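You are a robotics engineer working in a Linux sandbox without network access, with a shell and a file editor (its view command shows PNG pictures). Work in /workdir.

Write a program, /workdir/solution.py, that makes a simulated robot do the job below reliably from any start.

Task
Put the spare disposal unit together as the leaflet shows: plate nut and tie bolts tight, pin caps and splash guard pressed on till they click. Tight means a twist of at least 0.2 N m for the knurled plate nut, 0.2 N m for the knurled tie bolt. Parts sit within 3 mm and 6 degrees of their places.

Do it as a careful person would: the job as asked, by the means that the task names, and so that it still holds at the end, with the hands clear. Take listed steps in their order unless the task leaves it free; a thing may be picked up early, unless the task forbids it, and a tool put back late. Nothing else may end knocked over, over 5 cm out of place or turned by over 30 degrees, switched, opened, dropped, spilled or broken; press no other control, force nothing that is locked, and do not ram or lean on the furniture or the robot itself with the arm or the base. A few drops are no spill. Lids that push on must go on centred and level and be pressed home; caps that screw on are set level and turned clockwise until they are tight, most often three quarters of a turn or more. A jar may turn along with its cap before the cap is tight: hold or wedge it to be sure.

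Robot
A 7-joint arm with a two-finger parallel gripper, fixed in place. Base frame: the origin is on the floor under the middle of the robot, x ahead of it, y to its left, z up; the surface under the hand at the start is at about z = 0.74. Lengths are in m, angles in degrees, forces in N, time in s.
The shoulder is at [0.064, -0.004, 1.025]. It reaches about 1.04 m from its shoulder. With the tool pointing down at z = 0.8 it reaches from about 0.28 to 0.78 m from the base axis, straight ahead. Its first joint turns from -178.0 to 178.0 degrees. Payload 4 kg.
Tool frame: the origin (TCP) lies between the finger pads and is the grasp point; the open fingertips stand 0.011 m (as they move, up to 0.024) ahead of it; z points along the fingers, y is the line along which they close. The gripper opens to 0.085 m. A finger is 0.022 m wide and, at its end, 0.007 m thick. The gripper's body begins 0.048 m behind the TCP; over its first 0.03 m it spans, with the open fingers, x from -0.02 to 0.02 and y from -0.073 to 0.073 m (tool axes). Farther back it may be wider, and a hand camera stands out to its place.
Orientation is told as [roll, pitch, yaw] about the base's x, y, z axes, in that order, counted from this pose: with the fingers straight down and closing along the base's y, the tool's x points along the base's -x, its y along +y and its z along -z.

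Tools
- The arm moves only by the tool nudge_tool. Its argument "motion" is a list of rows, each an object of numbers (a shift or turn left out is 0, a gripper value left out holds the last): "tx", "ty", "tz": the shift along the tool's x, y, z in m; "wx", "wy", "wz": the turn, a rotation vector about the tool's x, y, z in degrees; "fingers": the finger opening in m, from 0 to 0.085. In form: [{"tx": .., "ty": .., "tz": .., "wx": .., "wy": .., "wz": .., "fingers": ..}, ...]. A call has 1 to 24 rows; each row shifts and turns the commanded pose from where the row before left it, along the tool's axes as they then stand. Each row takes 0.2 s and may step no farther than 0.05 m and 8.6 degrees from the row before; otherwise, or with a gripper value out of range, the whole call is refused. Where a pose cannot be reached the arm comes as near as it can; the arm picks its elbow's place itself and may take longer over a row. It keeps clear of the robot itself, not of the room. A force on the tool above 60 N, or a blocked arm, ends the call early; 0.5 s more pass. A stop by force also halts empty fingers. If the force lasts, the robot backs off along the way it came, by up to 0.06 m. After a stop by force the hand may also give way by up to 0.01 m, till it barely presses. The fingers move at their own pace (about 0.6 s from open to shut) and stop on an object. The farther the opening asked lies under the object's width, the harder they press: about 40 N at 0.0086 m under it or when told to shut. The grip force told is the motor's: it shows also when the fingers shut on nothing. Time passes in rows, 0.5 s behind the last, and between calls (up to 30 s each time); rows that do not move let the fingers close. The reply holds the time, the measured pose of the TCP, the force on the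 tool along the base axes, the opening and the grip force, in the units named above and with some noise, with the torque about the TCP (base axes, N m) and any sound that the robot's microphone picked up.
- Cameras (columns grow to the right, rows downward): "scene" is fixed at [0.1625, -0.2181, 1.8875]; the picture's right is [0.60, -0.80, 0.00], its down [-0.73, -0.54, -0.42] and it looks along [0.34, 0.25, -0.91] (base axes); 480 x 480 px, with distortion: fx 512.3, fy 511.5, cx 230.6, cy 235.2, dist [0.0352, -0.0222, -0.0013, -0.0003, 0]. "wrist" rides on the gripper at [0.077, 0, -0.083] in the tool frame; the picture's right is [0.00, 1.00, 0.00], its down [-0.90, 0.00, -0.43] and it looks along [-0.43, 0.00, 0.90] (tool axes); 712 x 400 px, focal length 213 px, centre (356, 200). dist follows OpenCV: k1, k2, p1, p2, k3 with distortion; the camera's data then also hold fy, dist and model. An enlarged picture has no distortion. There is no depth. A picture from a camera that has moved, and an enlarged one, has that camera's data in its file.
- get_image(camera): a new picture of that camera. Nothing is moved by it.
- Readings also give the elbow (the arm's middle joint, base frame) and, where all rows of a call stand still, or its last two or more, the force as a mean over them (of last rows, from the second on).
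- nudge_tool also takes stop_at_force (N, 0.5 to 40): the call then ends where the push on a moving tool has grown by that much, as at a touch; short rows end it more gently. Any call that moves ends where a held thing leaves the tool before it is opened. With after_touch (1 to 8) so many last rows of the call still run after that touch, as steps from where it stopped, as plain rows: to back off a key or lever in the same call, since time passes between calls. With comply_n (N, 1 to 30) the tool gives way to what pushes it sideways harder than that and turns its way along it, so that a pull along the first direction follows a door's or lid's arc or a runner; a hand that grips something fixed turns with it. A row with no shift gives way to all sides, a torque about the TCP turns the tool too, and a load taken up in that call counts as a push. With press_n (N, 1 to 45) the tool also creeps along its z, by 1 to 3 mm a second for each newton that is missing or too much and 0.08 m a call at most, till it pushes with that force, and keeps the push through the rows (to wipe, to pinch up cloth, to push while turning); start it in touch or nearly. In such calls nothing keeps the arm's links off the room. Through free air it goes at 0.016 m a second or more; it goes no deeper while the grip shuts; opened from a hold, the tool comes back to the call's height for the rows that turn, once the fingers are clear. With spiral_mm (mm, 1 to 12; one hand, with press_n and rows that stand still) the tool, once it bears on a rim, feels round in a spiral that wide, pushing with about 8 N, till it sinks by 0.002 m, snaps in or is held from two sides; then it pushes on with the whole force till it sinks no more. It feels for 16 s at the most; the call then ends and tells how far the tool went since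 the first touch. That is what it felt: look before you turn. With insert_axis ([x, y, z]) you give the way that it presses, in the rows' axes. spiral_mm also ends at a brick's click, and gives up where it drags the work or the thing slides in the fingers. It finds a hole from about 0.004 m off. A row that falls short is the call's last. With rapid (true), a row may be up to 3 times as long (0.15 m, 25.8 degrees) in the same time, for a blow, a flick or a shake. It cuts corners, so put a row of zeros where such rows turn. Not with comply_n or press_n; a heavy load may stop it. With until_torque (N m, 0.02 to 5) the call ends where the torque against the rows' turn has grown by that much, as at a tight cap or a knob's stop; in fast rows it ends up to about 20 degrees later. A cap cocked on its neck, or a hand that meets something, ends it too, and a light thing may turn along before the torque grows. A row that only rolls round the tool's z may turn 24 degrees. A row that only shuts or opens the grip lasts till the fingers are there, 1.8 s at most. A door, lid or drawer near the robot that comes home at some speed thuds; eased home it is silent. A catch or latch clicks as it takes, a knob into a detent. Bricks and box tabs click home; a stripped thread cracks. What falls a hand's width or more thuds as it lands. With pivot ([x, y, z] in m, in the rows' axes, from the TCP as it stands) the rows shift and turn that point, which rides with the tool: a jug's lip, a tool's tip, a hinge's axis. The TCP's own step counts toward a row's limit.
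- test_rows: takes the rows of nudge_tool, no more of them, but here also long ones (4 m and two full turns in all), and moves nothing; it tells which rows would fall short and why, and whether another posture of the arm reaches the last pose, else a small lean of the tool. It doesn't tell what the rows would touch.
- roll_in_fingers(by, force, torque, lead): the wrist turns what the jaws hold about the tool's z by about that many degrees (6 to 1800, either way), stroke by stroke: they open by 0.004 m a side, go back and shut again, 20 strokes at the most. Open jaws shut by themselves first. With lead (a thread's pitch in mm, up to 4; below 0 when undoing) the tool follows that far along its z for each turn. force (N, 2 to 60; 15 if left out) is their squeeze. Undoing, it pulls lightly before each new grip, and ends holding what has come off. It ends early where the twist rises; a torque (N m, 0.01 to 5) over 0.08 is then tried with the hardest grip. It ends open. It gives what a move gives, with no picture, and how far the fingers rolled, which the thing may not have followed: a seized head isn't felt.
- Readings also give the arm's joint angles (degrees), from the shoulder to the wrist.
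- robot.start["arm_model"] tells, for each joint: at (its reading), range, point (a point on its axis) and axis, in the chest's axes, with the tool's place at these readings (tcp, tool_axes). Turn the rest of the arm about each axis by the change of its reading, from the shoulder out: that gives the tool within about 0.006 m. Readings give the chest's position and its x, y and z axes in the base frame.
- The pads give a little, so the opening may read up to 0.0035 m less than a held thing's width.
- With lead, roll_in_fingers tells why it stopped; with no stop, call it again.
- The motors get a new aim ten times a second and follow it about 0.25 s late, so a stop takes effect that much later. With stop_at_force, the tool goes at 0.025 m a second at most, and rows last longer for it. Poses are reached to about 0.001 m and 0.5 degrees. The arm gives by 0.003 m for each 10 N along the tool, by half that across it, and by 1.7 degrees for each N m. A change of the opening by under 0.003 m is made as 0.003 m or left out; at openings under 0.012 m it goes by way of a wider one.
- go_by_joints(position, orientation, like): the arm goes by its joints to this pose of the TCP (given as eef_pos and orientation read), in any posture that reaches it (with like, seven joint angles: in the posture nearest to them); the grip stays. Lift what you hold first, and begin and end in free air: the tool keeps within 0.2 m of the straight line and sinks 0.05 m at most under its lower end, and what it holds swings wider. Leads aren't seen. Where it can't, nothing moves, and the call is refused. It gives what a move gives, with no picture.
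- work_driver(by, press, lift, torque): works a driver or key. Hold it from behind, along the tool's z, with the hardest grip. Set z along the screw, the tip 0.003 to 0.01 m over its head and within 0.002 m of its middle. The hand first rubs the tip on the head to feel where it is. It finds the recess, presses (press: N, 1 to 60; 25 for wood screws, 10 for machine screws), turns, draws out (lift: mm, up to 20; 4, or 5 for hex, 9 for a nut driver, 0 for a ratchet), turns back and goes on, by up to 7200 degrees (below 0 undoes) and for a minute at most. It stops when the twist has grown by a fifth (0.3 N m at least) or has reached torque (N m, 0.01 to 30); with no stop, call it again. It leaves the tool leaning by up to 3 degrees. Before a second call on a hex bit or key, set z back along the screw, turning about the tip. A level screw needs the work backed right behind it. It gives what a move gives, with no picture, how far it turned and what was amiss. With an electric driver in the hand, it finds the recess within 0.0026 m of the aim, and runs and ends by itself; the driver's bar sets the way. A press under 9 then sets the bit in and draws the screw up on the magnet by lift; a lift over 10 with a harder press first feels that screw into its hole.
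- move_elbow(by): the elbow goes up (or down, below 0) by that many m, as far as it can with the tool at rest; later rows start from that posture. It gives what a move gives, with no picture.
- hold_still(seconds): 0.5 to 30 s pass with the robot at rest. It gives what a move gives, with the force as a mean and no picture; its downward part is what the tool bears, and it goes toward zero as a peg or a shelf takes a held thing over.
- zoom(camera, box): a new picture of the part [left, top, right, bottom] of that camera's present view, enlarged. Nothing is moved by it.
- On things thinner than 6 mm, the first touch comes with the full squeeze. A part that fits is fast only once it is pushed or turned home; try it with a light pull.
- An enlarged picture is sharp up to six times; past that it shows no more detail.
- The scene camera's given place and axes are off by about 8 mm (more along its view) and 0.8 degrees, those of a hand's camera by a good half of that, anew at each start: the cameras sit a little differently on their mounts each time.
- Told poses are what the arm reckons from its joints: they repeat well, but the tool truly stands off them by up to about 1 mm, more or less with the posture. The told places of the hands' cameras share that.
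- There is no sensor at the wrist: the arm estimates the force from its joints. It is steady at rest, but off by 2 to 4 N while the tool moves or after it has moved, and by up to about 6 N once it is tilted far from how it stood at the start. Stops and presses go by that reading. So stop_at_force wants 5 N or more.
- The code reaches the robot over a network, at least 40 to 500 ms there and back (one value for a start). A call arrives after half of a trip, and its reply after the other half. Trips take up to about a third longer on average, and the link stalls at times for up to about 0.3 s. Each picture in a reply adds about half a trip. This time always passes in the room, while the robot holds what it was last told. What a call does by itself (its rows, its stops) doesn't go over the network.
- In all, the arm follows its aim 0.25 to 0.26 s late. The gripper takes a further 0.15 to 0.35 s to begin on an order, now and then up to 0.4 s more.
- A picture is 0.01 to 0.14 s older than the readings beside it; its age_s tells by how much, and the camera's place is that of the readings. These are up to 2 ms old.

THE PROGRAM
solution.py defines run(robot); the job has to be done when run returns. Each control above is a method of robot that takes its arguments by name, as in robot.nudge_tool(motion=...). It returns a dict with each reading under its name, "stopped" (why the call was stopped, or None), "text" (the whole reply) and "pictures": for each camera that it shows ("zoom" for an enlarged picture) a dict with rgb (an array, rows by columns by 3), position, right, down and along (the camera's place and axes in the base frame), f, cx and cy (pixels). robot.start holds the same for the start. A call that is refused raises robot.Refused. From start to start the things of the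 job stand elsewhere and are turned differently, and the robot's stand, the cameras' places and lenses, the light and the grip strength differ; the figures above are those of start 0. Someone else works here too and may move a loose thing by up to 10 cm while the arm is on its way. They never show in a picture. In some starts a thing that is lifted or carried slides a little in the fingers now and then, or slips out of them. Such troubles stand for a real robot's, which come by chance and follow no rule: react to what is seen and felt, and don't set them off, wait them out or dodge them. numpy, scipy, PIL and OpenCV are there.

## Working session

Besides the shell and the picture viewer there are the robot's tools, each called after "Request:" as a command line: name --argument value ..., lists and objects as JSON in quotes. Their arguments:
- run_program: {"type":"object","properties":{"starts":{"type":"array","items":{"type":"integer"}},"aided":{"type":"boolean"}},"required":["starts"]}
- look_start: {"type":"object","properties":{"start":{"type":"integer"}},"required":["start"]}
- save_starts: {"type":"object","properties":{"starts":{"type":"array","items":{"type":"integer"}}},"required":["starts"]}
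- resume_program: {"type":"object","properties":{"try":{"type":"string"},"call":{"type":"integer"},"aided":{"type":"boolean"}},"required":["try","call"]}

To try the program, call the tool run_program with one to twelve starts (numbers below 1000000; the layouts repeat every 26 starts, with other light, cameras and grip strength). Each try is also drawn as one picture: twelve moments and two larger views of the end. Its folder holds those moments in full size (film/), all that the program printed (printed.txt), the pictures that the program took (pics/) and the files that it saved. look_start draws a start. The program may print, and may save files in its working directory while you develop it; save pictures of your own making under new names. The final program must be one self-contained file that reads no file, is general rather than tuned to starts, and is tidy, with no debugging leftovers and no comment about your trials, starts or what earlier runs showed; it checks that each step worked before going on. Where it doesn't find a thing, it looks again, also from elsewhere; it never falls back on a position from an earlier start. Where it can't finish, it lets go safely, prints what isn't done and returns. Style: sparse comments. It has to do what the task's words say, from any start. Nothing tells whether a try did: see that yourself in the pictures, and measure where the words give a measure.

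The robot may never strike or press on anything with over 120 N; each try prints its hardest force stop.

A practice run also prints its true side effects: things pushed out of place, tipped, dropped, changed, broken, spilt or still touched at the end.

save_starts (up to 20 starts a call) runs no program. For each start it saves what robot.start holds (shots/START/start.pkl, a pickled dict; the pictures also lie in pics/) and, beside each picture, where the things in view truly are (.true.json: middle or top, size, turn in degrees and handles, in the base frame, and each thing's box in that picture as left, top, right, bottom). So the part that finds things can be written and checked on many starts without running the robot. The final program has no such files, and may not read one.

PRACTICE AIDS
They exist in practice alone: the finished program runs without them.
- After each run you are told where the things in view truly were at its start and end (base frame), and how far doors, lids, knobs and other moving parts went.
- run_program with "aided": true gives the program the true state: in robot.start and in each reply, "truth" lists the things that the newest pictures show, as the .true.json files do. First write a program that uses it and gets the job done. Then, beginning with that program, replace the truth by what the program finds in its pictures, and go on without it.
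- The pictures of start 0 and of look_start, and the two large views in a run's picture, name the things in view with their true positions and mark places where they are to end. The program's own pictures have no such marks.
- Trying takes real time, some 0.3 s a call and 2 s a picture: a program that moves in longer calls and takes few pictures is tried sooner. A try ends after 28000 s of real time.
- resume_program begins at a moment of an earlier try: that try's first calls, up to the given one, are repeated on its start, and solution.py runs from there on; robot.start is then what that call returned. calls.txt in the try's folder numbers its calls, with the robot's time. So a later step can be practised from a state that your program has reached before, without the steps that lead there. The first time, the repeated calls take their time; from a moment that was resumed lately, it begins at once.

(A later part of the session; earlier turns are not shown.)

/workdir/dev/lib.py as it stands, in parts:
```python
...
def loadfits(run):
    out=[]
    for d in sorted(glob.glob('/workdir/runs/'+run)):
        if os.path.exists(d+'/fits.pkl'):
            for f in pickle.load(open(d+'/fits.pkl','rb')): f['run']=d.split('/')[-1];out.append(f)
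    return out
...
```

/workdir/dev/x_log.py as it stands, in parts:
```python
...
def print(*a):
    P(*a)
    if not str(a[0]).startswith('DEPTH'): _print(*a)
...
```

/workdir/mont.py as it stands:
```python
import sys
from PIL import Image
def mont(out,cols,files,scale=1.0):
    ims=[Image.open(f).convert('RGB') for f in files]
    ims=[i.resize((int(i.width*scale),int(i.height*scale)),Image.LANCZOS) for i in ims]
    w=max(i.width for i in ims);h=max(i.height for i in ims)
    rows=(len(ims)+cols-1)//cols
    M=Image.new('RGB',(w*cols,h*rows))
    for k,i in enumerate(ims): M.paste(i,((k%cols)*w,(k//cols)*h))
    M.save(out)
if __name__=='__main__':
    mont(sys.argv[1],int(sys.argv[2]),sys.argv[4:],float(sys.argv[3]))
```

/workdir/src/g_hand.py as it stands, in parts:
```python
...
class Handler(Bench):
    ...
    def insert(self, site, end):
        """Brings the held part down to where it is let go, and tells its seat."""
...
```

```bash
cd /workdir && sed -n 372,610p runs/013_start9/out.txt | sed -E "s/ tool d=.* r=/ r=/; s/\{'stop_at_force': ([0-9]+)\}/sf\1/; s/ +/ /g" | cut -c1-190
```

```text
 #281 t=673 12 rows sf8 -> [ 652.9 -172.3 768.7] F[-1.0, -0.9, -0.5] w=5.6/36 j3=1 j7=-66 
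 #282 t=675 1 rows f=14.0 -> [ 653. -172.3 768.7] F[-1.0, -0.9, 0.1] w=13.9/0 j3=1 j7=-66 
 #283 t=676 4 rows -> [ 652.6 -172.3 803.9] F[-1.0, -0.9, -0.6] w=13.9/0 j3=1 j7=-66 
 plan bolt None 0.2s
== regrasp bolt (call 283, real 813)
 #284 t=678 4 rows f=85.0 -> [ 652.6 -172.8 865.9] F[-1.0, 0.2, -1.0] w=85.1/0 j3=2 j7=-67 
 #285 t=681 go_by_joints -> [500.9 -92.5 915.7] F[-1.6, -0.4, 0.6] w=85.1/0 j3=-1 j7=-111 
 #286 t=682 2 rows -> [500.9 -92.5 915.3] F[-1.5, -0.2, 0.5] w=85.1/0 j3=-1 j7=-111 
 fit#288 confirm block [ 480.79 -149.26 739.96] tilt 0.0 yaw 90.0 d=[-0.19 0.1 0.11] r=[-0. 0. 0.01] ag=0.94 n=194 
 plan bolt [ 653. -201.33 742.85] tilt 82.6 yaw 90.0 pick lean 27 q=[ -2. 67. 0. 50. 24. 78. -91.] place lean 60 q=[-51. 62. 0. 83. -45. 83. -28.] 0.2s
 #289 t=685 2 rows f=16.0 -> [501. -92.5 915.4] F[-1.6, -0.2, 0.4] w=16.5/0 j3=-1 j7=-111 
 #290 t=688 go_by_joints -> [ 658.3 -141.9 865.1] F[-4.3, -1.7, 1.4] w=16.5/0 j3=2 j7=-86 
 #291 t=690 3 rows -> [ 658.4 -141.3 816.9] F[-1.9, -0.8, 0.3] w=16.5/0 j3=0 j7=-89 
 fit#292 confirm bolt [ 652.99 -200.92 744.53] tilt 83.8 yaw 89.9 d=[-0.01 -0.2 1.68] r=[-0.22 1.11 0.39] ag=0.66 n=179 err=[2.1 1.8 1.3]
 #293 t=691 2 rows -> [ 658.6 -140.6 804.3] F[-1.4, 0.0, -0.2] w=16.5/0 j3=1 j7=-90 
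 #294 t=693 7 rows sf8 -> [ 658.4 -140.4 772.4] F[-1.8, -0.4, 3.1] w=16.5/0 j3=2 j7=-92 
 #295 t=695 1 rows f=0.0 -> [ 658.4 -140.4 772.7] F[-1.3, -0.4, 3.4] w=5.6/36 j3=2 j7=-92 
 #296 t=696 4 rows -> [ 658.5 -140.6 817.9] F[-1.5, 0.5, 0.1] w=5.6/36 j3=2 j7=-90 
 #297 t=698 3 rows -> [ 658.7 -139.9 865.1] F[-2.1, -0.1, 1.0] w=5.6/36 j3=2 j7=-87 
 #298 t=702 go_by_joints -> [ 474.3 -170.4 1012.2] F[-1.5, 0.3, -0.5] w=5.6/36 j3=0 j7=-43 
 #299 t=704 2 rows -> [ 474.3 -170.5 1011.7] F[-1.4, 0.3, -0.6] w=5.6/36 j3=0 j7=-43 
 fit#300 check_grasp bolt [ 480.2 -149.92 948.29] tilt 0.5 yaw 59.8 d=[0.15 0.02 0.19] r=[0.02 0.3 0.23] ag=0.68 n=92 err=[ 0.4 -1.5 0.3]
 fit#300 check_grasp bolt [ 485.37 -130.88 953. ] tilt 14.2 yaw 59.6 d=[-0.33 -0.12 -0.21] r=[-0.19 0.55 0.12] ag=0.71 n=85 err=[2.7 6.7 3.7]
 #301 t=710 24 rows sf8 -> [ 475. -171.2 893.7] F[-0.7, -0.6, 0.5] w=5.6/36 j3=0 j7=-33 
 #302 t=712 9 rows sf8 -> [ 474.8 -171.7 849.2] F[-1.1, -0.1, 0.1] w=5.6/36 j3=0 j7=-29 
 fit#303 check_grasp bolt [ 480.73 -150.1 785.85] tilt 0.0 yaw 59.9 d=[-0.15 0.2 0.1 ] r=[-0.08 -0. -0.01] ag=0.81 n=93 err=[-0.2 -1.1 -0.1]
 fit#303 check_grasp bolt [ 485.62 -134.38 788.66] tilt 14.5 yaw 59.7 d=[ 0.65 0.59 -0.08] r=[ 0.47 0.5 -0.79] ag=0.81 n=88 err=[1.1 4.2 1.3]
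 fit#304 sight block [ 479.75 -149.34 738.96] tilt 0.0 yaw 90.0 d=[-0.07 -0.27 0.01] r=[-0. 0. -0.] ag=0.74 n=228 
 #305 t=714 2 rows -> [ 474.7 -172.7 845.2] F[-0.6, 0.0, 0.6] w=5.6/36 j3=0 j7=-29 
 #306 t=718 17 rows sf8 -> [ 473.3 -170.9 813.1] F[-0.7, -0.1, 0.8] w=5.6/35 j3=0 j7=-27 
DEPTH bolt [-0.49 -0. 0.87]
 #307 t=720 1 rows f=14.0 -> [ 473.3 -170.9 813.1] F[-0.7, 0.0, 1.5] w=13.9/0 j3=0 j7=-27 
 #308 t=721 4 rows -> [ 473.2 -170.7 848.1] F[-0.7, -1.1, 0.6] w=13.9/0 j3=0 j7=-29 
 fit#309 inspect bolt [ 479.36 -148.73 764.7 ] tilt 0.4 yaw 59.9 d=[0.11 0.11 0.24] r=[ 0.15 0.28 -0.25] ag=0.71 n=107 err=[-1.8 -5.5 -0.3]
 plan bolt [ 479.36 -148.73 764.7 ] tilt 0.4 yaw 59.9 pick lean 0 q=[-19. 30. 0. 103. 0. 47. -26.] place lean 0 q=[ 11. 47. 0. 54. -0. 79. -27.] 0.9s
 #310 t=725 5 rows f=35.0 -> [ 472.9 -170.8 946.1] F[-2.4, 0.0, -0.8] w=34.7/0 j3=0 j7=-37 
 #311 t=728 go_by_joints -> [ 479.4 -147.8 945. ] F[-1.4, 0.8, -0.7] w=34.7/0 j3=0 j7=-26 
 #312 t=729 3 rows -> [ 479. -148.3 908.7] F[-3.1, 0.0, -0.2] w=34.7/0 j3=1 j7=-26 
 fit#313 confirm bolt [ 486.47 -151.58 764.71] tilt 1.2 yaw 59.9 d=[ 1.11 -0.45 0.01] r=[ 0.5 0.72 -0.01] ag=0.19 n=178 err=[ 3.7 -1.2 18.7]
 TROUBLE in install it is not where it was
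== recover (call 313, real 861)
 #314 t=731 1 rows f=42.7 -> [ 479. -148.3 909. ] F[-2.9, -0.3, -0.2] w=42.9/0 j3=1 j7=-26 
 #315 t=732 4 rows -> [ 479.1 -148.1 949.1] F[-2.5, -1.0, -0.4] w=42.9/0 j3=1 j7=-26 
== install bolt (call 315, real 863)
 plan bolt None 0.1s
== regrasp bolt (call 315, real 863)
 #316 t=734 2 rows f=85.0 -> [ 479.1 -148.1 948.8] F[-2.7, -1.0, -0.4] w=85.1/0 j3=1 j7=-26 
 #317 t=740 go_by_joints -> [500.8 -91.6 914.3] F[-1.3, -0.3, -0.4] w=85.1/0 j3=-0 j7=-111 
 #318 t=741 2 rows -> [501. -91.7 914.8] F[-1.3, -0.1, -0.3] w=85.1/0 j3=-0 j7=-111 
 fit#320 confirm block [ 480.51 -148.42 740.02] tilt 0.0 yaw 90.0 d=[-0.29 0.24 0.06] r=[-0. -0. 0.01] ag=0.87 n=194 
 plan bolt None 0.1s
 plan bolt None 0.1s
 plan bolt None 0.1s
 plan bolt [ 542.67 -196. 742.85] tilt 82.6 yaw 0.0 pick lean 27 q=[ -22. 77. 0. 26. -4. 103. -153.] place lean 60 q=[-59. 54. 0. 112. -69. 64. -15.] 0.0s
 plan bolt [ 553.44 -236.16 742.85] tilt 82.6 yaw 30.0 pick lean 23 q=[ -11. 69. 0. 44. 15. 85. -142.] place lean 60 q=[-51. 59. 0. 85. -45. 84. -29.] 0.0s
 plan bolt [ 582.84 -265.56 742.85] tilt 82.6 yaw 60.0 pick lean 33 q=[ -4. 66. 0. 56. 30. 76. -128.] place lean 50 q=[-48. 52. 0. 89. -42. 76. -33.] 0.1s
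 plan bolt [ 623. -276.33 742.85] tilt 82.6 yaw 90.0 pick lean 33 q=[ -2. 56. 0. 81. 44. 51. -119.] place lean 50 q=[-48. 52. 0. 89. -42. 76. -33.] 0.1s
 plan bolt [ 663.16 -265.56 742.85] tilt 82.6 yaw 120.0 pick lean 33 q=[ -5. 49. 0. 100. 70. 28. -117.] place lean 50 q=[-48. 52. 0. 89. -42. 76. -33.] 0.1s
 plan bolt [ 692.56 -236.16 742.85] tilt 82.6 yaw 150.0 pick lean 23 q=[-16. 46. 0. 101. 24. 13. -36.] place lean 60 q=[-51. 59. 0. 85. -45. 84. -29.] 0.0s
 plan bolt [ 703.33 -196. 742.85] tilt 82.6 yaw 180.0 pick lean 23 q=[-24. 46. 0. 99. -34. 16. 55.] place lean 60 q=[ 18. 52. 0. 108. 63. 68. 21.] 0.0s
 plan bolt [ 692.56 -155.84 742.85] tilt 82.6 yaw -150.0 pick lean 33 q=[-34. 51. 0. 96. -60. 34. 116.] place lean 50 q=[11. 49. 0. 97. 47. 70. 32.] 0.1s
 plan bolt [ 663.16 -126.44 742.85] tilt 82.6 yaw -120.0 pick lean 43 q=[-40. 63. 0. 72. -48. 64. 130.] place lean 40 q=[ 9. 39. 0. 110. 53. 52. 39.] 0.1s
 plan bolt [ 623. -115.67 742.85] tilt 82.6 yaw -90.0 pick lean 43 q=[-36. 77. 0. 36. -33. 95. 132.] place lean 40 q=[ 9. 39. 0. 110. 53. 52. 39.] 0.1s
 plan bolt [ 582.84 -126.44 742.85] tilt 82.6 yaw -60.0 pick lean 23 q=[-26. 71. 0. 39. -12. 89. 148.] place lean 60 q=[ 18. 52. 0. 108. 63. 68. 21.] 0.0s
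 plan bolt None 0.0s
 plan bolt None 0.0s
 plan bolt [ 553.44 -206.16 742.85] tilt 82.6 yaw 30.0 pick lean 23 q=[ -9. 68. 0. 46. 14. 84. -145.] place lean 60 q=[-51. 59. 0. 85. -45. 84. -29.] 0.0s
 plan bolt [ 582.84 -235.56 742.85] tilt 82.6 yaw 60.0 pick lean 23 q=[ -5. 61. 0. 63. 22. 67. -125.] place lean 60 q=[-51. 59. 0. 85. -45. 84. -29.] 0.1s
 plan bolt [ 623. -246.33 742.85] tilt 82.6 yaw 90.0 pick lean 23 q=[ -4. 54. 0. 80. 31. 48. -107.] place lean 60 q=[-51. 59. 0. 85. -45. 84. -29.] 0.1s
 plan bolt [ 663.16 -235.56 742.85] tilt 82.6 yaw 120.0 pick lean 33 q=[ -2. 49. 0. 101. 68. 29. -119.] place lean 50 q=[-48. 52. 0. 89. -42. 76. -33.] 0.1s
 plan bolt [ 692.56 -206.16 742.85] tilt 82.6 yaw 150.0 pick lean 23 q=[-13. 45. 0. 102. 31. 13. -46.] place lean 60 q=[-51. 59. 0. 85. -45. 84. -29.] 0.0s
 plan bolt [ 703.33 -166. 742.85] tilt 82.6 yaw 180.0 pick lean 23 q=[-21. 45. 0. 102. -34. 14. 53.] place lean 60 q=[ 18. 52. 0. 108. 63. 68. 21.] 0.0s
 plan bolt [ 692.56 -125.84 742.85] tilt 82.6 yaw -150.0 pick lean 33 q=[-32. 49. 0. 99. -65. 32. 119.] place lean 50 q=[11. 49. 0. 97. 47. 70. 32.] 0.1s
 plan bolt [663.16 -96.44 742.85] tilt 82.6 yaw -120.0 pick lean 43 q=[-38. 61. 0. 77. -50. 61. 131.] place lean 40 q=[ 9. 39. 0. 110. 53. 52. 39.] 0.1s
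 plan bolt [623. -85.67 742.85] tilt 82.6 yaw -90.0 pick lean 43 q=[-34. 74. 0. 44. -34. 90. 133.] place lean 40 q=[ 9. 39. 0. 110. 53. 52. 39.] 0.1s
 plan bolt [582.84 -96.44 742.85] tilt 82.6 yaw -60.0 pick lean 23 q=[-24. 69. 0. 44. -13. 86. 147.] place lean 60 q=[ 18. 52. 0. 108. 63. 68. 21.] 0.0s
 plan bolt None 0.0s
 plan bolt [ 462.97 -346.5 742.93] tilt 83.0 yaw -95.4 pick lean 16 q=[-51. 46. 0. 96. -15. 23. -30.] place lean 17 q=[-20. 46. 0. 95. -17. 24. -24.] 0.2s
 #321 t=745 2 rows f=35.0 -> [501. -91.7 914.7] F[-1.2, -0.2, -0.3] w=35.3/0 j3=-0 j7=-111 
 #322 t=750 go_by_joints -> [ 451.4 -425.9 864.9] F[-1.1, 1.3, 0.3] w=35.3/0 j3=0 j7=-36 
 #323 t=752 3 rows -> [ 451.3 -425.3 817.1] F[-1.8, -0.2, -0.9] w=35.3/0 j3=-1 j7=-35 
 fit#324 confirm bolt [ 461.85 -344.42 742.92] tilt 82.9 yaw -95.1 d=[-0.52 0.28 -0. ] r=[ 0.04 -0.04 -0.47] ag=0.45 n=165 err=[ 1.5 0. -3.6]
 #325 t=753 2 rows -> [ 450.7 -423.5 804.9] F[-1.6, 0.6, 0.1] w=35.3/0 j3=-1 j7=-34 
 #326 t=755 7 rows sf8 -> [ 450.4 -423.8 771.8] F[-2.8, 2.3, 1.4] w=35.3/0 j3=-2 j7=-33 
 #327 t=757 1 rows f=16.0 -> [ 450.2 -423.7 772.2] F[-2.6, 2.4, 1.4] w=24.8/37 j3=-2 j7=-33 
 #328 t=759 4 rows -> [ 450.3 -423.4 817.4] F[-2.9, -0.1, -1.8] w=24.8/38 j3=-1 j7=-34 
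== set_down (call 328, real 883)
 #329 t=760 3 rows -> [ 449.8 -422.9 864.6] F[-0.7, 0.0, -1.1] w=24.8/37 j3=1 j7=-35 
 #330 t=762 go_by_joints -> [ 617.8 -168.3 865.1] F[-2.5, -0.9, -0.9] w=24.8/37 j3=0 j7=-30 
 #331 t=764 3 rows -> [ 617.9 -168.9 818.3] F[-2.4, -0.6, 0.1] w=24.8/37 j3=-0 j7=-28 
 #332 t=767 12 rows sf8 -> [ 617.2 -168.8 772.8] F[-1.3, 1.1, -1.3] w=24.8/37 j3=-2 j7=-27 
 #333 t=768 1 rows f=33.0 -> [ 617.2 -168.9 772.8] F[-1.5, 1.0, -0.6] w=33.7/0 j3=-2 j7=-27 
 #334 t=770 4 rows -> [ 617.6 -167.8 808.4] F[-1.3, -0.2, -1.7] w=33.7/0 j3=-1 j7=-28 
 plan bolt [582.84 -96.44 742.85] tilt 82.6 yaw -60.0 pick lean 23 q=[-24. 69. 0. 44. -13. 86. 147.] place lean 60 q=[36. 64. 0. 50. 54. 95. 58.] 0.0s
 #335 t=771 3 rows f=35.0 -> [ 617.6 -168. 864.7] F[-2.5, -2.3, -0.9] w=33.7/0 j3=1 j7=-29 
 #336 t=781 go_by_joints -> [ 625.5 -169.3 864.9] F[-1.9, -0.5, -0.1] w=33.7/0 j3=-2 j7=144 
 #337 t=782 3 rows -> [ 624.7 -169.8 814.3] F[-0.1, 0.8, 2.6] w=33.7/0 j3=-2 j7=145 
 fit#338 confirm bolt [581.58 -97.28 742.14] tilt 82.1 yaw -59.8 d=[-0.06 -0.25 -0.7 ] r=[ 0.13 -0.49 -0.27] ag=0.64 n=269 err=[1.6 0.1 0.2]
 #339 t=784 2 rows -> [ 624.3 -169.9 801.7] F[-1.4, 0.6, 1.3] w=33.7/0 j3=-2 j7=145 
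 #340 t=786 7 rows sf8 -> [ 624. -169.5 769.2] F[-1.2, 0.1, 2.5] w=33.7/0 j3=-2 j7=146 
 #341 t=788 1 rows f=16.0 -> [ 624.1 -169.8 770.4] F[-0.8, -0.1, 3.0] w=24.8/30 j3=-2 j7=146 
 #342 t=789 4 rows -> [ 624.5 -169.8 814.7] F[-0.9, -0.8, -0.6] w=24.8/30 j3=-3 j7=145 
 #343 t=792 11 rows -> [ 623.8 -170.4 1105.5] F[-1.4, 0.8, -0.8] w=24.8/31 j3=-3 j7=140 
 #344 t=799 go_by_joints -> [ 662.1 136. 1105. ] F[-3.5, -1.1, -0.7] w=24.8/30 j3=3 j7=80 
 #345 t=800 4 rows -> [ 661.9 135.8 1035.4] F[-3.9, -0.6, 0.2] w=24.8/30 j3=0 j7=70 
 fit#346 check_grasp bolt [663.82 120.87 948.05] tilt 1.3 yaw -75.4 d=[-0.77 0.83 0.1 ] r=[ 0.26 0.97 -0.49] ag=0.59 n=241 err=[-0.6 2.1 1. ]
 fit#346 check_grasp bolt [666.51 113.89 948.84] tilt 0.6 yaw -75.4 d=[-0.46 -0.93 0.12] r=[ 0.25 -0.1 -0.52] ag=0.67 n=231 err=[ 1.9 -4.1 1.8]
 #347 t=803 8 rows sf8 -> [659.8 141.7 997.3] F[-3.9, 0.5, 2.3] w=24.8/30 j3=0 j7=64 
 fit#348 check_grasp bolt [663.64 120.26 910.81] tilt 1.1 yaw -75.3 d=[-1.28 0.14 -0.01] r=[ 0.44 0.3 -0.99] ag=0.81 n=232 err=[ 1.5 -3.9 1.8]
 fit#348 check_grasp bolt [665.21 118.03 911.18] tilt 0.3 yaw -75.5 d=[-0.82 0.2 0.05] r=[ 0.3 -0.1 -0.33] ag=0.68 n=233 err=[ 2.5 -6. 2.2]
 fit#349 sight hopper [625.22 50.75 850.34] tilt 0.1 yaw 29.5 d=[ 0.05 -0.02 0.09] r=[-0. 0. 0.] ag=0.76 n=585 err=[ 0.6 0.7 -0.8]
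 #350 t=805 2 rows -> [659.9 141.5 994.5] F[-4.0, 0.4, 1.1] w=24.8/31 j3=0 j7=63 
 #351 t=807 24 rows sf8 -> [659.7 142. 992.9] F[-4.2, -0.1, 3.3] w=24.8/31 j3=0 j7=62 stopped in row 5 (force) STOP 
 #352 t=813 24 rows sf12 -> [659.6 141.7 946.4] F[-3.1, 2.5, 2.2] w=24.8/30 j3=0 j7=58 
 #353 t=815 9 rows sf12 -> [660.3 143.7 931.3] F[1.5, 5.4, 6.3] w=24.8/30 j3=0 j7=56 
DEPTH bolt [0.15 2.23 2.82]
 #354 t=819 14 rows sf8 -> [658. 140.4 995.4] F[-2.8, 1.1, -1.0] w=24.8/31 j3=1 j7=62 
 fit#355 check_grasp bolt [665.38 119.7 907.72] tilt 0.6 yaw -75.5 d=[ 0.24 -0.16 -0.05] r=[-0.07 -0.21 0.47] ag=0.44 n=239 err=[ 4.9 -19.3 -4.3]
 fit#355 check_grasp bolt [659.2 136.71 914.99] tilt 16.5 yaw -74.7 d=[-0.2 1.39 0.56] r=[-0.07 1.47 0.01] ag=0.47 n=237 err=[ 2.3 -14.4 1.2]
 fit#356 sight hopper [624.39 50.44 850.37] tilt 0.1 yaw 29.5 d=[-0.07 -0.14 0.14] r=[-0. 0. -0.] ag=0.77 n=566 err=[-0.3 0.4 -0.7]
 #357 t=821 2 rows -> [656.5 139.4 993.3] F[-3.2, 1.2, -0.6] w=24.8/30 j3=1 j7=62 
 #358 t=827 24 rows sf8 -> [657.4 139.1 946.1] F[-3.8, -0.2, 0.8] w=24.8/30 j3=1 j7=58 
 #359 t=830 8 rows sf8 -> [658. 142.5 932.7] F[-4.9, 4.9, 5.2] w=24.8/38 j3=1 j7=57 
DEPTH bolt [-0.46 2.19 3.23]
 #360 t=833 14 rows sf8 -> [658. 139. 997.8] F[-2.7, 0.9, 0.4] w=24.8/38 j3=2 j7=64 
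 fit#361 check_grasp bolt [663.6 116.61 911.33] tilt 0.5 yaw -75.3 d=[ 0.2 -0.07 0.06] r=[-0.07 -0.03 0.01] ag=0.43 n=233 err=[ 5.7 -22.1 -4.7]
 fit#361 check_grasp bolt [659.45 136.6 916.63] tilt 14.9 yaw -75.3 d=[0.17 0.43 0.2 ] r=[0.03 0.24 0.58] ag=0.51 n=235 err=[ 4.1 -13.4 -0.8]
 fit#362 sight hopper [624.65 50.5 850.6 ] tilt 0.1 yaw 29.5 d=[-0.04 -0.12 0.1 ] r=[-0. 0. 0.] ag=0.75 n=580 err=[ 0. 0.5 -0.5]
 #363 t=836 3 rows -> [658.5 141.9 984.7] F[-2.7, 1.5, 1.8] w=24.8/38 j3=7 j7=60 
 #364 t=841 24 rows sf8 -> [659.3 144.7 940.1] F[1.2, 3.9, 5.3] w=24.8/37 j3=7 j7=56 
 #365 t=844 9 rows sf8 -> [660.5 145.6 924.8] F[2.1, 8.0, 6.8] w=24.8/37 j3=7 j7=55 
DEPTH bolt [2.15 2.69 4.85]
 TROUBLE in install the hand has no room there
== recover (call 365, real 1025)
 #366 t=845 4 rows -> [658.6 141.4 960.3] F[-3.9, 1.1, 0.3] w=24.8/37 j3=6 j7=58 
== set_down (call 366, real 1029)
 TROUBLE in set_down there is no free way for the arm
 TROUBLE in recover there is no free way for the arm
== install bolt (call 366, real 1031)
 plan bolt [659.45 136.59 916.34] tilt 14.9 yaw -75.3 pick lean 5 q=[ 8. 46. 0. 43. -5. 91. 96.] place lean 10 q=[ 16. 45. 0. 59. 10. 74. 100.] 0.4s
 TROUBLE in install there is no free way for the arm
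== recover (call 366, real 1032)
 #367 t=850 4 rows -> [ 658.3 141.6 1000.5] F[-4.8, 0.9, 2.4] w=24.8/37 j3=6 j7=62 
== set_down (call 367, real 1039)
 #368 t=852 4 rows -> [ 657.6 142. 1065.7] F[-1.9, 0.0, 1.7] w=24.8/37 j3=8 j7=69 
 #369 t=856 go_by_joints -> [ 520.8 184.9 1065. ] F[-2.2, -0.5, 0.4] w=24.8/37 j3=-1 j7=41 
 #370 t=859 10 rows -> [520.5 184.3 821.8] F[-1.5, -0.8, -1.7] w=24.8/38 j3=-3 j7=44 
 #371 t=862 12 rows sf8 -> [520.3 183.7 776.7] F[0.1, -0.8, -0.1] w=24.8/37 j3=-2 j7=46 
 #372 t=864 1 rows f=33.0 -> [520.3 183.7 777. ] F[0.1, -0.8, 0.5] w=33.7/0 j3=-2 j7=46 
 #373 t=865 4 rows -> [520.6 184.1 812.5] F[-0.7, -2.1, -0.6] w=33.7/0 j3=-2 j7=45 
== install bolt (call 373, real 1064)
 plan bolt [558.16 248.56 742.85] tilt 82.6 yaw -120.0 pick lean 23 q=[ 10. 41. 0. 115. -63. 19. 109.] place lean 60 q=[36. 64. 0. 50. 54. 95. 58.] 0.0s
 #374 t=867 3 rows f=35.0 -> [520.7 184. 865.6] F[-0.9, -1.0, -1.0] w=33.7/0 j3=-2 j7=44 
 #375 t=869 go_by_joints -> [516.1 175.3 865. ] F[0.8, -0.5, -0.6] w=33.7/0 j3=-3 j7=78 
 #376 t=871 3 rows -> [515.6 175.2 814.7] F[-1.8, -1.4, -0.3] w=33.7/0 j3=-7 j7=85 
 fit#377 confirm bolt [559.17 244.49 741.33] tilt 81.5 yaw -119.9 d=[-0.19 0.13 -1.51] r=[ 0.05 -1.1 -0.12] ag=0.43 n=266 err=[ -7.5 -12.2 -0.2]
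 TROUBLE in install it is not where it was
== recover (call 377, real 1071)
 #378 t=872 1 rows f=41.7 -> [515.6 175.4 814.7] F[-1.7, -1.6, -0.3] w=41.6/0 j3=-7 j7=85 
 #379 t=874 4 rows -> [515.4 175.2 854.5] F[-0.8, 0.3, -1.5] w=41.6/0 j3=-3 j7=80 
== install bolt (call 379, real 1074)
 plan bolt [ 401.14 -354.06 744.37] tilt 84.3 yaw 78.5 pick lean 24 q=[ -21. 42. 0. 114. 53. 30. -128.] place lean 60 q=[ 36. 40. 0. 106. 91. 53. 40.] 0.1s
 #380 t=876 6 rows f=35.0 -> [515.6 174.4 985.2] F[-0.7, -0.3, 0.2] w=35.6/0 j3=3 j7=65 
 #381 t=885 go_by_joints -> [ 417.1 -270.9 984.5] F[-3.4, 0.0, -0.7] w=35.6/0 j3=1 j7=-94 
 #382 t=887 7 rows -> [ 417.3 -270.3 813.7] F[-1.9, -0.7, 1.0] w=35.6/0 j3=7 j7=-112 
 fit#383 confirm bolt [ 397.91 -351.96 743.56] tilt 83.6 yaw 78.3 d=[-0.23 0.3 -0.82] r=[-0.14 -0.65 0.29] ag=0.78 n=263 err=[1.4 1.9 0.4]
 #384 t=889 2 rows -> [ 414.1 -268.7 800.9] F[-1.4, -0.2, 0.7] w=35.6/0 j3=8 j7=-114 
 #385 t=891 7 rows sf8 -> [ 414.7 -269. 769.2] F[-2.1, -0.9, 0.4] w=35.6/0 j3=11 j7=-117 
 #386 t=892 1 rows f=16.0 -> [ 414.8 -269. 769.3] F[-2.0, -0.7, 0.3] w=24.8/30 j3=11 j7=-117 
 #387 t=894 4 rows -> [ 414.6 -269. 814.2] F[-1.5, 0.2, -1.1] w=24.8/30 j3=6 j7=-113 
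 #388 t=897 9 rows -> [ 414.5 -269.3 1045.2] F[-3.3, 0.1, 0.8] w=24.8/30 j3=2 j7=-88 
 #389 t=908 go_by_joints -> [ 651.8 127.5 1045.6] F[-2.0, -0.1, -0.2] w=24.8/30 j3=-1 j7=62 
 #390 t=909 2 rows -> [ 651.9 127.4 1035. ] F[-2.3, 0.3, -0.3] w=24.8/30 j3=-0 j7=60 
 fit#391 check_grasp bolt [665.84 119.57 947.95] tilt 0.1 yaw -30.3 d=[0.38 0.03 0.26] r=[-0.06 0.07 0.1 ] ag=0.83 n=228 err=[-0.1 1.5 1. ]
 fit#391 check_grasp bolt [665.82 119.58 947.98] tilt 0.3 yaw -30.3 d=[ 0.47 -0.61 0.03] r=[-0.04 0.27 0.07] ag=0.83 n=228 err=[-0. 1.4 1. ]
 #392 t=912 8 rows sf8 -> [652.1 128.5 997.3] F[-1.7, -0.2, 0.8] w=24.8/30 j3=0 j7=53 
 fit#393 check_grasp bolt [666.14 120.52 910.19] tilt 0.2 yaw -30.3 d=[-0.07 -0.03 -0.01] r=[ 0.01 0.12 -0.01] ag=0.82 n=227 err=[0.3 1.4 0.2]
 fit#393 check_grasp bolt [669.74 118.26 910.78] tilt 0.8 yaw -30.4 d=[ 1.39 -1.03 0.27] r=[ 0.04 -0.84 -0.01] ag=0.85 n=228 err=[ 3.2 -0.5 0.8]
 fit#394 sight hopper [624.81 50.31 849.82] tilt 0.1 yaw 29.5 d=[-0.16 0.13 0.06] r=[ 0. -0. -0.] ag=0.58 n=446 err=[ 0.2 0.3 -1.3]
 #395 t=914 2 rows -> [650.6 127.9 994.4] F[-2.1, -0.3, 0.7] w=24.8/30 j3=0 j7=52 
 #396 t=920 24 rows sf8 -> [651.2 127.3 946.7] F[-1.9, -0.1, -1.3] w=24.8/31 j3=2 j7=43 
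 #397 t=922 9 rows sf8 -> [651.7 127.6 932.8] F[-4.0, 0.3, 5.9] w=24.8/30 j3=2 j7=40 
DEPTH bolt [ 0.58 -0. 4.36]
 #398 t=926 14 rows sf8 -> [651.7 127.8 997.4] F[-2.5, 1.6, 0.2] w=24.8/31 j3=0 j7=52 
 fit#399 check_grasp bolt [665.89 119.47 910.1 ] tilt 0.2 yaw -30.3 d=[-0.42 0.19 0. ] r=[ 0.01 0.38 -0.02] ag=0.83 n=227 err=[0. 1.3 1.1]
 fit#399 check_grasp bolt [668.86 117.59 910.54] tilt 0.8 yaw -30.3 d=[ 0.4 -0.43 0.12] r=[ 0.05 -0.62 -0.05] ag=0.84 n=228 err=[ 2.3 -0.1 1.5]
 fit#400 sight hopper [625.12 50.62 850.29] tilt 0.1 yaw 29.5 d=[-0.14 0.03 0.03] r=[ 0. 0. -0.] ag=0.74 n=447 err=[ 0.5 0.6 -0.8]
 #401 t=928 2 rows -> [651.8 127.7 994.1] F[-2.6, 0.8, 0.7] w=24.8/30 j3=1 j7=52 
 #402 t=934 24 rows sf8 -> [652.4 128.1 946.8] F[-3.8, 0.8, 1.9] w=24.8/31 j3=2 j7=42 
 #403 t=936 9 rows sf8 -> [652.6 127.6 932.7] F[-4.3, -0.6, 5.4] w=24.8/30 j3=2 j7=40 
DEPTH bolt [ 1.27 -0.39 3.9 ]
 #404 t=940 14 rows sf8 -> [653.6 127.3 997.6] F[-2.6, 0.9, -1.5] w=24.8/30 j3=1 j7=52 
 fit#405 check_grasp bolt [668.08 119.01 910.92] tilt 0.2 yaw -30.3 d=[ 0.24 -0.19 0.23] r=[ 0.02 -0.06 -0.04] ag=0.83 n=227 err=[1. 1.1 0.9]
 fit#405 check_grasp bolt [671.12 117.11 911.35] tilt 0.2 yaw -30.3 d=[ 0.56 -0.49 0.13] r=[ 0.03 -0.09 0.02] ag=0.92 n=229 err=[ 3.9 -0.8 1.3]
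 fit#406 sight hopper [625.05 50.77 850.05] tilt 0.1 yaw 29.5 d=[-0.2 0.17 0.04] r=[ 0. -0. -0.] ag=0.69 n=440 err=[ 0.4 0.8 -1.1]
 #407 t=942 2 rows -> [649.2 130.1 993.5] F[-2.3, 0.3, -0.1] w=24.8/30 j3=0 j7=51 
 #408 t=944 24 rows sf8 -> [649. 130. 992.6] F[-1.3, 0.1, 1.4] w=24.8/30 j3=1 j7=51 stopped in row 6 (force) STOP 
 #409 t=949 24 rows sf12 -> [648.2 130.3 946. ] F[-3.1, -0.9, 1.3] w=25.1/31 j3=1 j7=43 
 #410 t=952 9 rows sf12 -> [648.3 129.7 930.4] F[0.2, -2.6, 3.9] w=25.1/31 j3=2 j7=39 
DEPTH bolt [ 1.06 -0.96 2.45]
 #411 t=955 14 rows sf8 -> [649.2 130. 996.9] F[-2.5, -0.1, -2.5] w=25.1/30 j3=0 j7=53 
 fit#412 check_grasp bolt [666.45 121.68 911.77] tilt 1.4 yaw -30.7 d=[-0.27 1.35 0.2 ] r=[-0.41 0.36 1.2 ] ag=0.77 n=231 err=[1.5 0.6 0.8]
 fit#412 check_grasp bolt [671.62 117.84 912.61] tilt 3.6 yaw -30.3 d=[ 0.53 1.24 -0.09] r=[-0.54 -0.93 0.61] ag=0.75 n=233 err=[ 4. -1.3 1.5]
 fit#413 sight hopper [625.39 51.34 849.69] tilt 0.1 yaw 29.5 d=[-0.22 0.09 -0.07] r=[ 0. -0. -0.] ag=0.59 n=470 err=[ 0.7 0.3 -1.4]
 #414 t=958 2 rows -> [649.3 129.8 991.4] F[-3.0, 0.1, -2.2] w=25.1/30 j3=0 j7=52 
 #415 t=959 24 rows sf8 -> [650.1 130.7 990.3] F[-3.3, -0.9, -0.1] w=24.8/30 j3=0 j7=52 stopped in row 5 (force) STOP 
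 #416 t=962 24 rows sf12 -> [649.5 130.7 990.2] F[-3.0, -0.9, 2.0] w=24.8/30 j3=1 j7=51 stopped in row 7 (force) STOP 
 #417 t=967 24 rows sf16 -> [648.3 129.4 941.8] F[-3.4, 0.1, 0.1] w=25.1/30 j3=1 j7=43 
 #418 t=970 9 rows sf16 -> [648. 128.9 928.7] F[-2.7, -0.5, 6.9] w=25.1/30 j3=2 j7=40 
DEPTH bolt [-0.92 -1.37 2.73]
 #419 t=973 14 rows sf8 -> [647. 129.9 992.5] F[-2.5, 0.5, 0.1] w=24.8/31 j3=0 j7=53 
 fit#420 check_grasp bolt [663.81 120.24 909.44] tilt 1.7 yaw -30.6 d=[-0.81 1.03 0.38] r=[-0.18 1.1 0.38] ag=0.70 n=229 err=[ 2.7 -0.7 0.4]
 fit#420 check_grasp bolt [671.08 115.91 910.82] tilt 5.1 yaw -30.5 d=[ 0.13 0.36 -0.03] r=[-0.2 0.43 0.43] ag=0.93 n=233 err=[ 5.6 -2.4 1.6]
 fit#421 sight hopper [624.73 50.3 850.06] tilt 0.1 yaw 29.5 d=[-0.23 0.14 0.28] r=[-0. -0. 0.] ag=0.61 n=488 err=[ 0.1 0.3 -1.1]
 #422 t=976 2 rows -> [646.5 128. 990.2] F[-1.6, 0.0, 0.9] w=24.8/31 j3=-2 j7=62 
 #423 t=977 24 rows sf8 -> [646.3 128.7 990. ] F[-2.5, -1.0, 2.2] w=24.8/30 j3=-2 j7=61 stopped in row 5 (force) STOP 
 #424 t=980 24 rows sf12 -> [647.1 130.4 990.1] F[-2.8, -1.5, 4.8] w=24.8/30 j3=-2 j7=60 stopped in row 7 (force) STOP 
 #425 t=985 24 rows sf16 -> [649.2 138.7 955.3] F[-1.9, 0.6, 1.7] w=26.7/37 j3=-1 j7=52 stopped in row 24 (force) STOP 
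DEPTH bolt [ 2.12 9.73 29.69]
 TROUBLE in install the hand has no room there
== recover (call 425, real 1313)
 #426 t=987 4 rows -> [648.9 137.3 995.2] F[-1.8, 0.5, 0.4] w=26.7/37 j3=-2 j7=60 
== set_down (call 426, real 1316)
 #427 t=990 5 rows -> [ 649. 136.9 1105.3] F[-0.9, -0.3, 0.0] w=26.7/36 j3=-5 j7=80 
 REFUSED go_by_joints it found no way there; nothing moved
 TROUBLE in set_down a move was refused (it found no way there; nothing moved)
 TROUBLE in recover a move was refused (it found no way there; nothing moved)
== install bolt (call 427, real 1319)
 plan bolt [671.1 115.94 910.83] tilt 5.1 yaw -30.5 pick lean 5 q=[ 13. 42. 0. 52. 3. 82. 136.] place lean 0 q=[ 11. 47. 0. 53. -0. 79. 138.] 1.0s
 #428 t=992 2 rows f=35.0 -> [ 649. 136.9 1105.2] F[-1.0, -0.3, 0.7] w=35.3/0 j3=-5 j7=80 heard: thud, thud thud, thud
 #429 t=996 go_by_joints -> [ 663.7 119. 1054.7] F[-1.1, 0.0, -1.3] w=35.3/0 j3=-2 j7=137 
 #430 t=998 2 rows -> [ 663.7 119.2 1055. ] F[-1.0, 0.0, -1.2] w=35.3/0 j3=-2 j7=136 
 fit#431 confirm bolt [616.29 144.54 985.51] tilt 50.2 yaw -30.0 d=[-0.23 -0.36 -0.06] r=[ 0.03 -0.06 -0.13] ag=0.13 n=252 err=[-55.4 -54.9 265.7]
 TROUBLE in install it is not where it was
== recover (call 431, real 1326)
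 #432 t=1000 1 rows f=43.3 -> [ 663.7 119.2 1054.9] F[-1.2, -0.1, -1.4] w=43.2/0 j3=-2 j7=136 
 #433 t=1001 2 rows -> [ 663.7 119.2 1054.9] F[-1.1, 0.0, -1.2] w=43.2/0 j3=-2 j7=136 
Stopped, as it is not where it was. Not done: install the tie bolt, tighten the tie bolt, install the mounting ring, install the splash guard.
 #434 t=1002 2 rows -> [ 663.7 119.2 1069.9] F[-0.9, 0.3, 0.6] w=43.2/0 j3=-2 j7=137 
```

```bash
cd /workdir/runs/013_start9 && python ../../mont.py /tmp/a.png 2 1 f300_bolt.jpg f300_boltb.jpg f346_bolt.jpg f346_boltb.jpg f393_bolt.jpg f309_bolt.jpg
```

```text
(no output)
```

View /tmp/a.png

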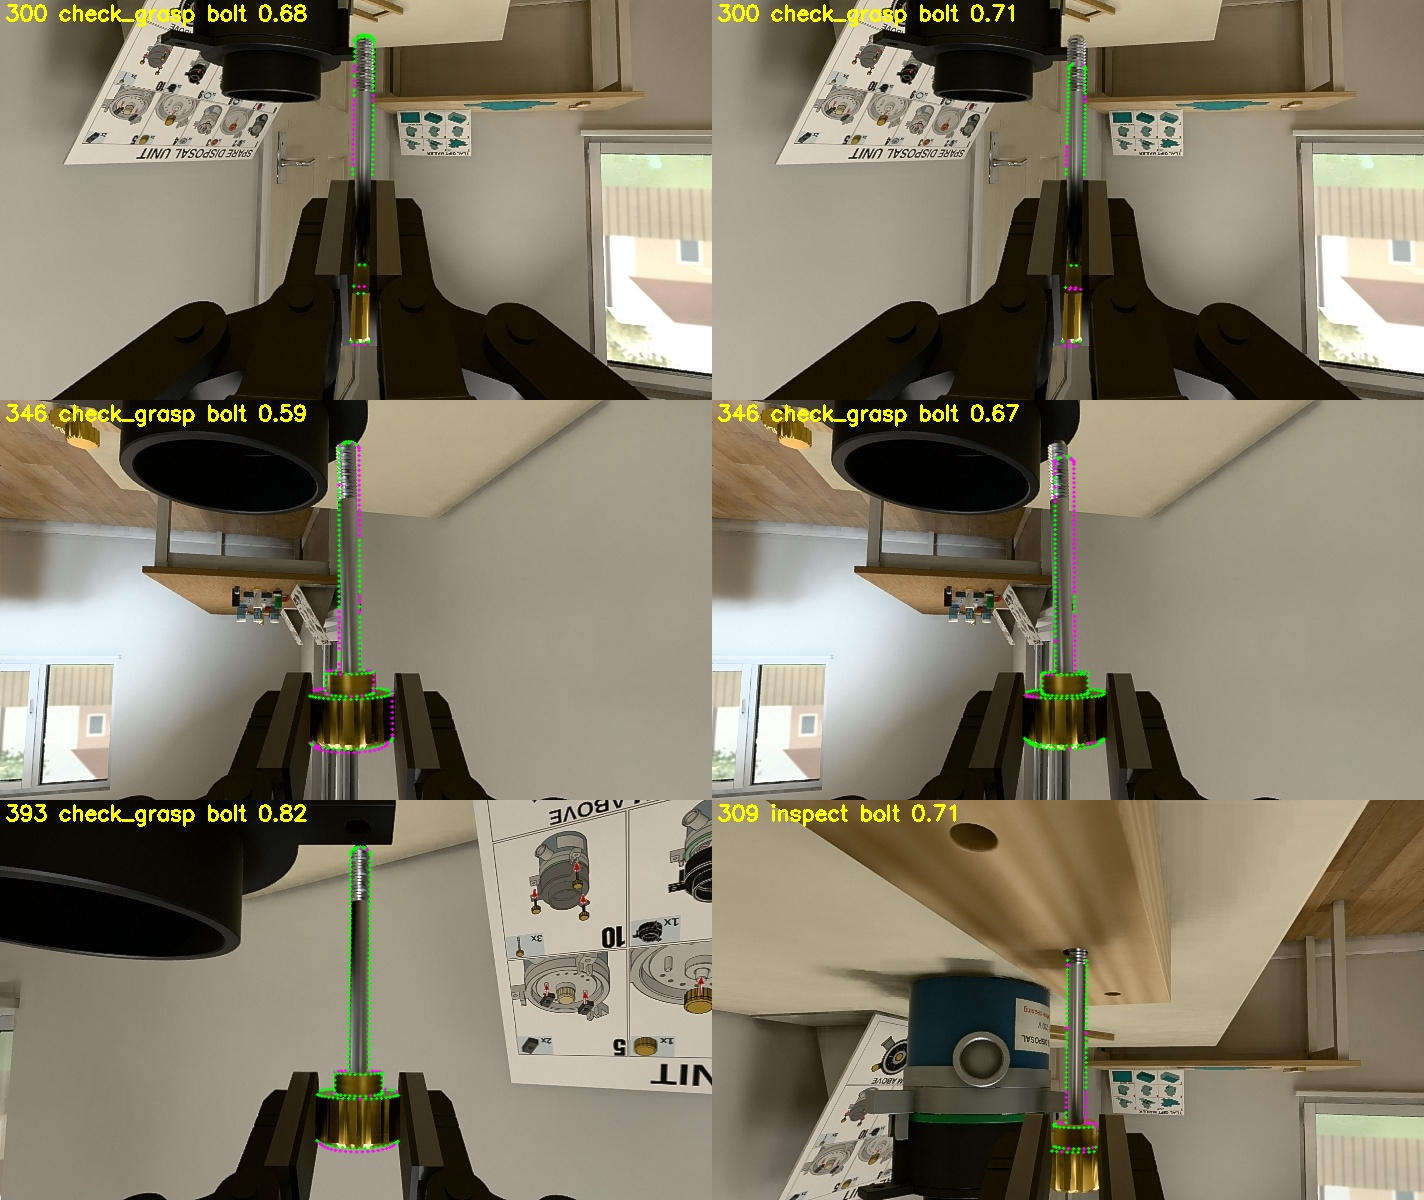

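```bash
cd /workdir && F='s/ tool d=.* r=/ r=/; s/\{.stop_at_force.: ([0-9]+)\}/sf\1/; s/ +/ /g'; awk '/== install nut/{p=1} /== install lug/{if(p)exit} p' runs/013_start2/out.txt | grep -v "go_by_joints\|rows ->" | sed -E "$F" | cut -c1-260; python - <<'E'
import sys; sys.path.insert(0,'/workdir/dev')
from lib import *
for run in ['013_start2','013_start9','013_start12','012_start0']:
    last=None
    for f in loadfits(run):
        t=[t for t in f['truth'] if 'turning plate' in t['name']]
        if t and t[0]['centre'][2]>.8 and t[0]['centre'][2]<.85:
            y=t[0].get('yaw')
            if y!=last: print(run,f['n'],f['who'],f['kind'],y,end=' | ')
            last=y
    print()
print(t)
E
```

```text
== install nut (call 74, real 193)
 plan nut [661.7 22.63 740. ] tilt 0.0 yaw -0.0 pick lean 0 q=[ 2. 55. 0. 70. 0. 55. -77.] place lean 0 q=[ 14. 52. 0. 54. -0. 74. -73.] 0.2s
 #75 t=147 2 rows f=36.0 -> [675.3 149.6 925. ] F[2.2, 0.7, -1.4] w=36.4/0 j3=-2 j7=74 
 #77 t=157 5 rows -> [662.1 22.7 816.1] F[1.9, -0.1, -1.3] w=36.4/0 j3=1 j7=-76 
 fit#78 confirm nut [660.92 22.89 740.08] tilt 0.0 yaw -0.0 d=[-0.18 0.26 0.08] r=[ 0. -0. -0.] ag=0.68 n=221 err=[ 0.9 -0.1 0.3]
 #79 t=158 2 rows -> [660.9 22.6 804.3] F[0.5, 0.1, -1.6] w=36.4/0 j3=1 j7=-76 
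 #80 t=160 7 rows sf8 -> [661.2 22.6 771.5] F[1.3, -0.4, -0.6] w=36.4/0 j3=2 j7=-76 
 #81 t=161 1 rows f=17.0 -> [661.3 22.5 772. ] F[1.4, -0.4, 0.2] w=25.6/30 j3=2 j7=-76 
 #82 t=162 4 rows -> [661.1 22.6 816.9] F[0.7, -0.5, -0.9] w=25.6/29 j3=2 j7=-76 
 #83 t=164 5 rows -> [660.7 22.9 924.3] F[1.3, -0.4, -1.2] w=25.6/30 j3=2 j7=-76 
 #85 t=166 2 rows -> [675.4 150.4 908.2] F[2.2, 0.1, -3.3] w=25.6/30 j3=-0 j7=-73 
 fit#86 check_grasp nut [675.41 150.44 876.75] tilt 0.4 yaw 15.5 d=[ 0.22 -0.57 0.65] r=[ 0.01 -0.17 -0. ] ag=0.67 n=176 err=[ 0.4 -0.6 1. ]
 fit#86 check_grasp nut [675.52 150.11 877.17] tilt 0.4 yaw 15.5 d=[ 0.5 -0.21 0.58] r=[ 0.09 -0.19 -0. ] ag=0.64 n=174 err=[ 0.5 -1. 1.4]
 #87 t=168 2 rows sf8 -> [675.3 150.8 898.8] F[1.1, 0.0, -2.4] w=25.6/30 j3=0 j7=-73 
 fit#88 check_grasp nut [675.19 150.29 867.79] tilt 1.0 yaw 15.5 d=[-0.09 0.02 0.45] r=[-0.23 -0.96 -0.01] ag=0.67 n=175 err=[ 0.3 -0.8 1. ]
 fit#88 check_grasp nut [675.86 149.33 869.54] tilt 0.6 yaw 15.5 d=[ 0.07 -0.1 0.2 ] r=[-0.18 -0.54 -0.01] ag=0.67 n=172 err=[ 1. -1.7 2.8]
 fit#89 sight motor [675.32 150.32 740.05] tilt 0.0 yaw -89.6 d=[0.12 0.08 0.18] r=[-0. -0. 0.] ag=0.81 n=542 
 #90 t=169 2 rows -> [675.4 150.7 896. ] F[2.2, 0.6, -2.6] w=25.6/30 j3=0 j7=-74 
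 #91 t=170 4 rows sf8 -> [675.1 150.5 890. ] F[1.2, 0.4, -0.3] w=25.6/30 j3=0 j7=-74 
DEPTH nut [ 0.28 -0.3 1.33]
 #92 t=172 1 rows f=34.0 -> [674.8 150.4 888.3] F[1.6, 0.8, -2.5] w=34.7/0 j3=0 j7=-74 
 #93 t=173 4 rows -> [675. 150.7 924.2] F[1.3, 0.7, -1.3] w=34.7/0 j3=1 j7=-74 
 fit#94 inspect nut [675.66 149.89 859.2 ] tilt 0.3 yaw 15.5 d=[-0.15 0.08 -0.15] r=[0.06 0.26 0. ] ag=0.75 n=220 err=[ 0.6 -0.1 1.5]
 truth [([675.0, 150.0, 868.0], 90.0)]
== tighten nut (call 94, real 214)
 #95 t=174 2 rows f=36.0 -> [675. 150.5 928. ] F[1.8, 0.1, -1.2] w=34.7/0 j3=1 j7=-74 
 #97 t=180 2 rows -> [675.2 150.5 907.9] F[1.0, -1.4, -2.0] w=34.7/0 j3=-2 j7=1 
 #98 t=181 4 rows sf8 -> [675. 150.3 889.3] F[2.1, -1.8, -0.9] w=34.7/0 j3=-2 j7=1 
 #99 t=245 roll_in_fingers {'by': 1800, 'torque': 0.35, 'lead': 1.5} -> [675.9 150.5 886.8] F[1.2, 0.3, -2.0] w=38.3/0 j3=35 j7=-163 fingers rolled: 900.0| strokes: 6 
 #100 t=305 roll_in_fingers {'by': 1800, 'torque': 0.35, 'lead': 1.5} -> [675.1 150.4 884.4] F[0.6, -0.4, -1.3] w=38.3/0 j3=35 j7=-164 fingers rolled: 720.0| strokes: 5 
 #101 t=389 roll_in_fingers {'by': 1800, 'torque': 0.35, 'lead': 1.5} -> [675.4 149.9 883.2] F[2.4, -1.4, -2.1] w=38.9/0 j3=10 j7=-55 fingers rolled: 591.0| strokes: 8| stopped: the twist at the wrist rose to the torque asked for STOP 
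 #102 t=389 1 rows f=38.0 -> [675.4 149.9 883.2] F[2.3, -1.3, -2.2] w=38.9/0 j3=10 j7=-55 
 #103 t=391 4 rows -> [675. 150.1 918.3] F[1.8, -0.4, -1.5] w=38.9/0 j3=10 j7=-56 
 fit#104 inspect nut [675.55 149.87 850.44] tilt 0.4 yaw -89.6 d=[-0.25 -0.18 0.16] r=[-0.4 0.07 -0.01] ag=0.71 n=221 err=[ 0.6 -0.1 1.7]
 truth [([675.0, 150.0, 859.0], 74.0)]
013_start2 74 inspect plate 110.0 | 013_start2 104 inspect nut 109.0 | 013_start2 125 check_grasp lug 108.0 | 013_start2 132 check_grasp lug 107.0 | 013_start2 139 check_grasp lug 106.0 | 013_start2 146 check_grasp lug 105.0 | 013_start2 153 check_grasp lug 104.0 | 013_start2 160 check_grasp lug 103.0 | 013_start2 167 check_grasp lug 102.0 | 013_start2 182 confirm lug 101.0 | 
013_start9 75 inspect plate -90.0 | 013_start9 181 inspect cap -89.0 | 013_start9 203 inspect cap -90.0 | 
013_start12 74 inspect plate 90.0 | 013_start12 167 inspect cap 89.0 | 013_start12 189 inspect cap 90.0 | Traceback (most recent call last):
  File "<stdin>", line 6, in <module>
KeyError: 'truth'
```

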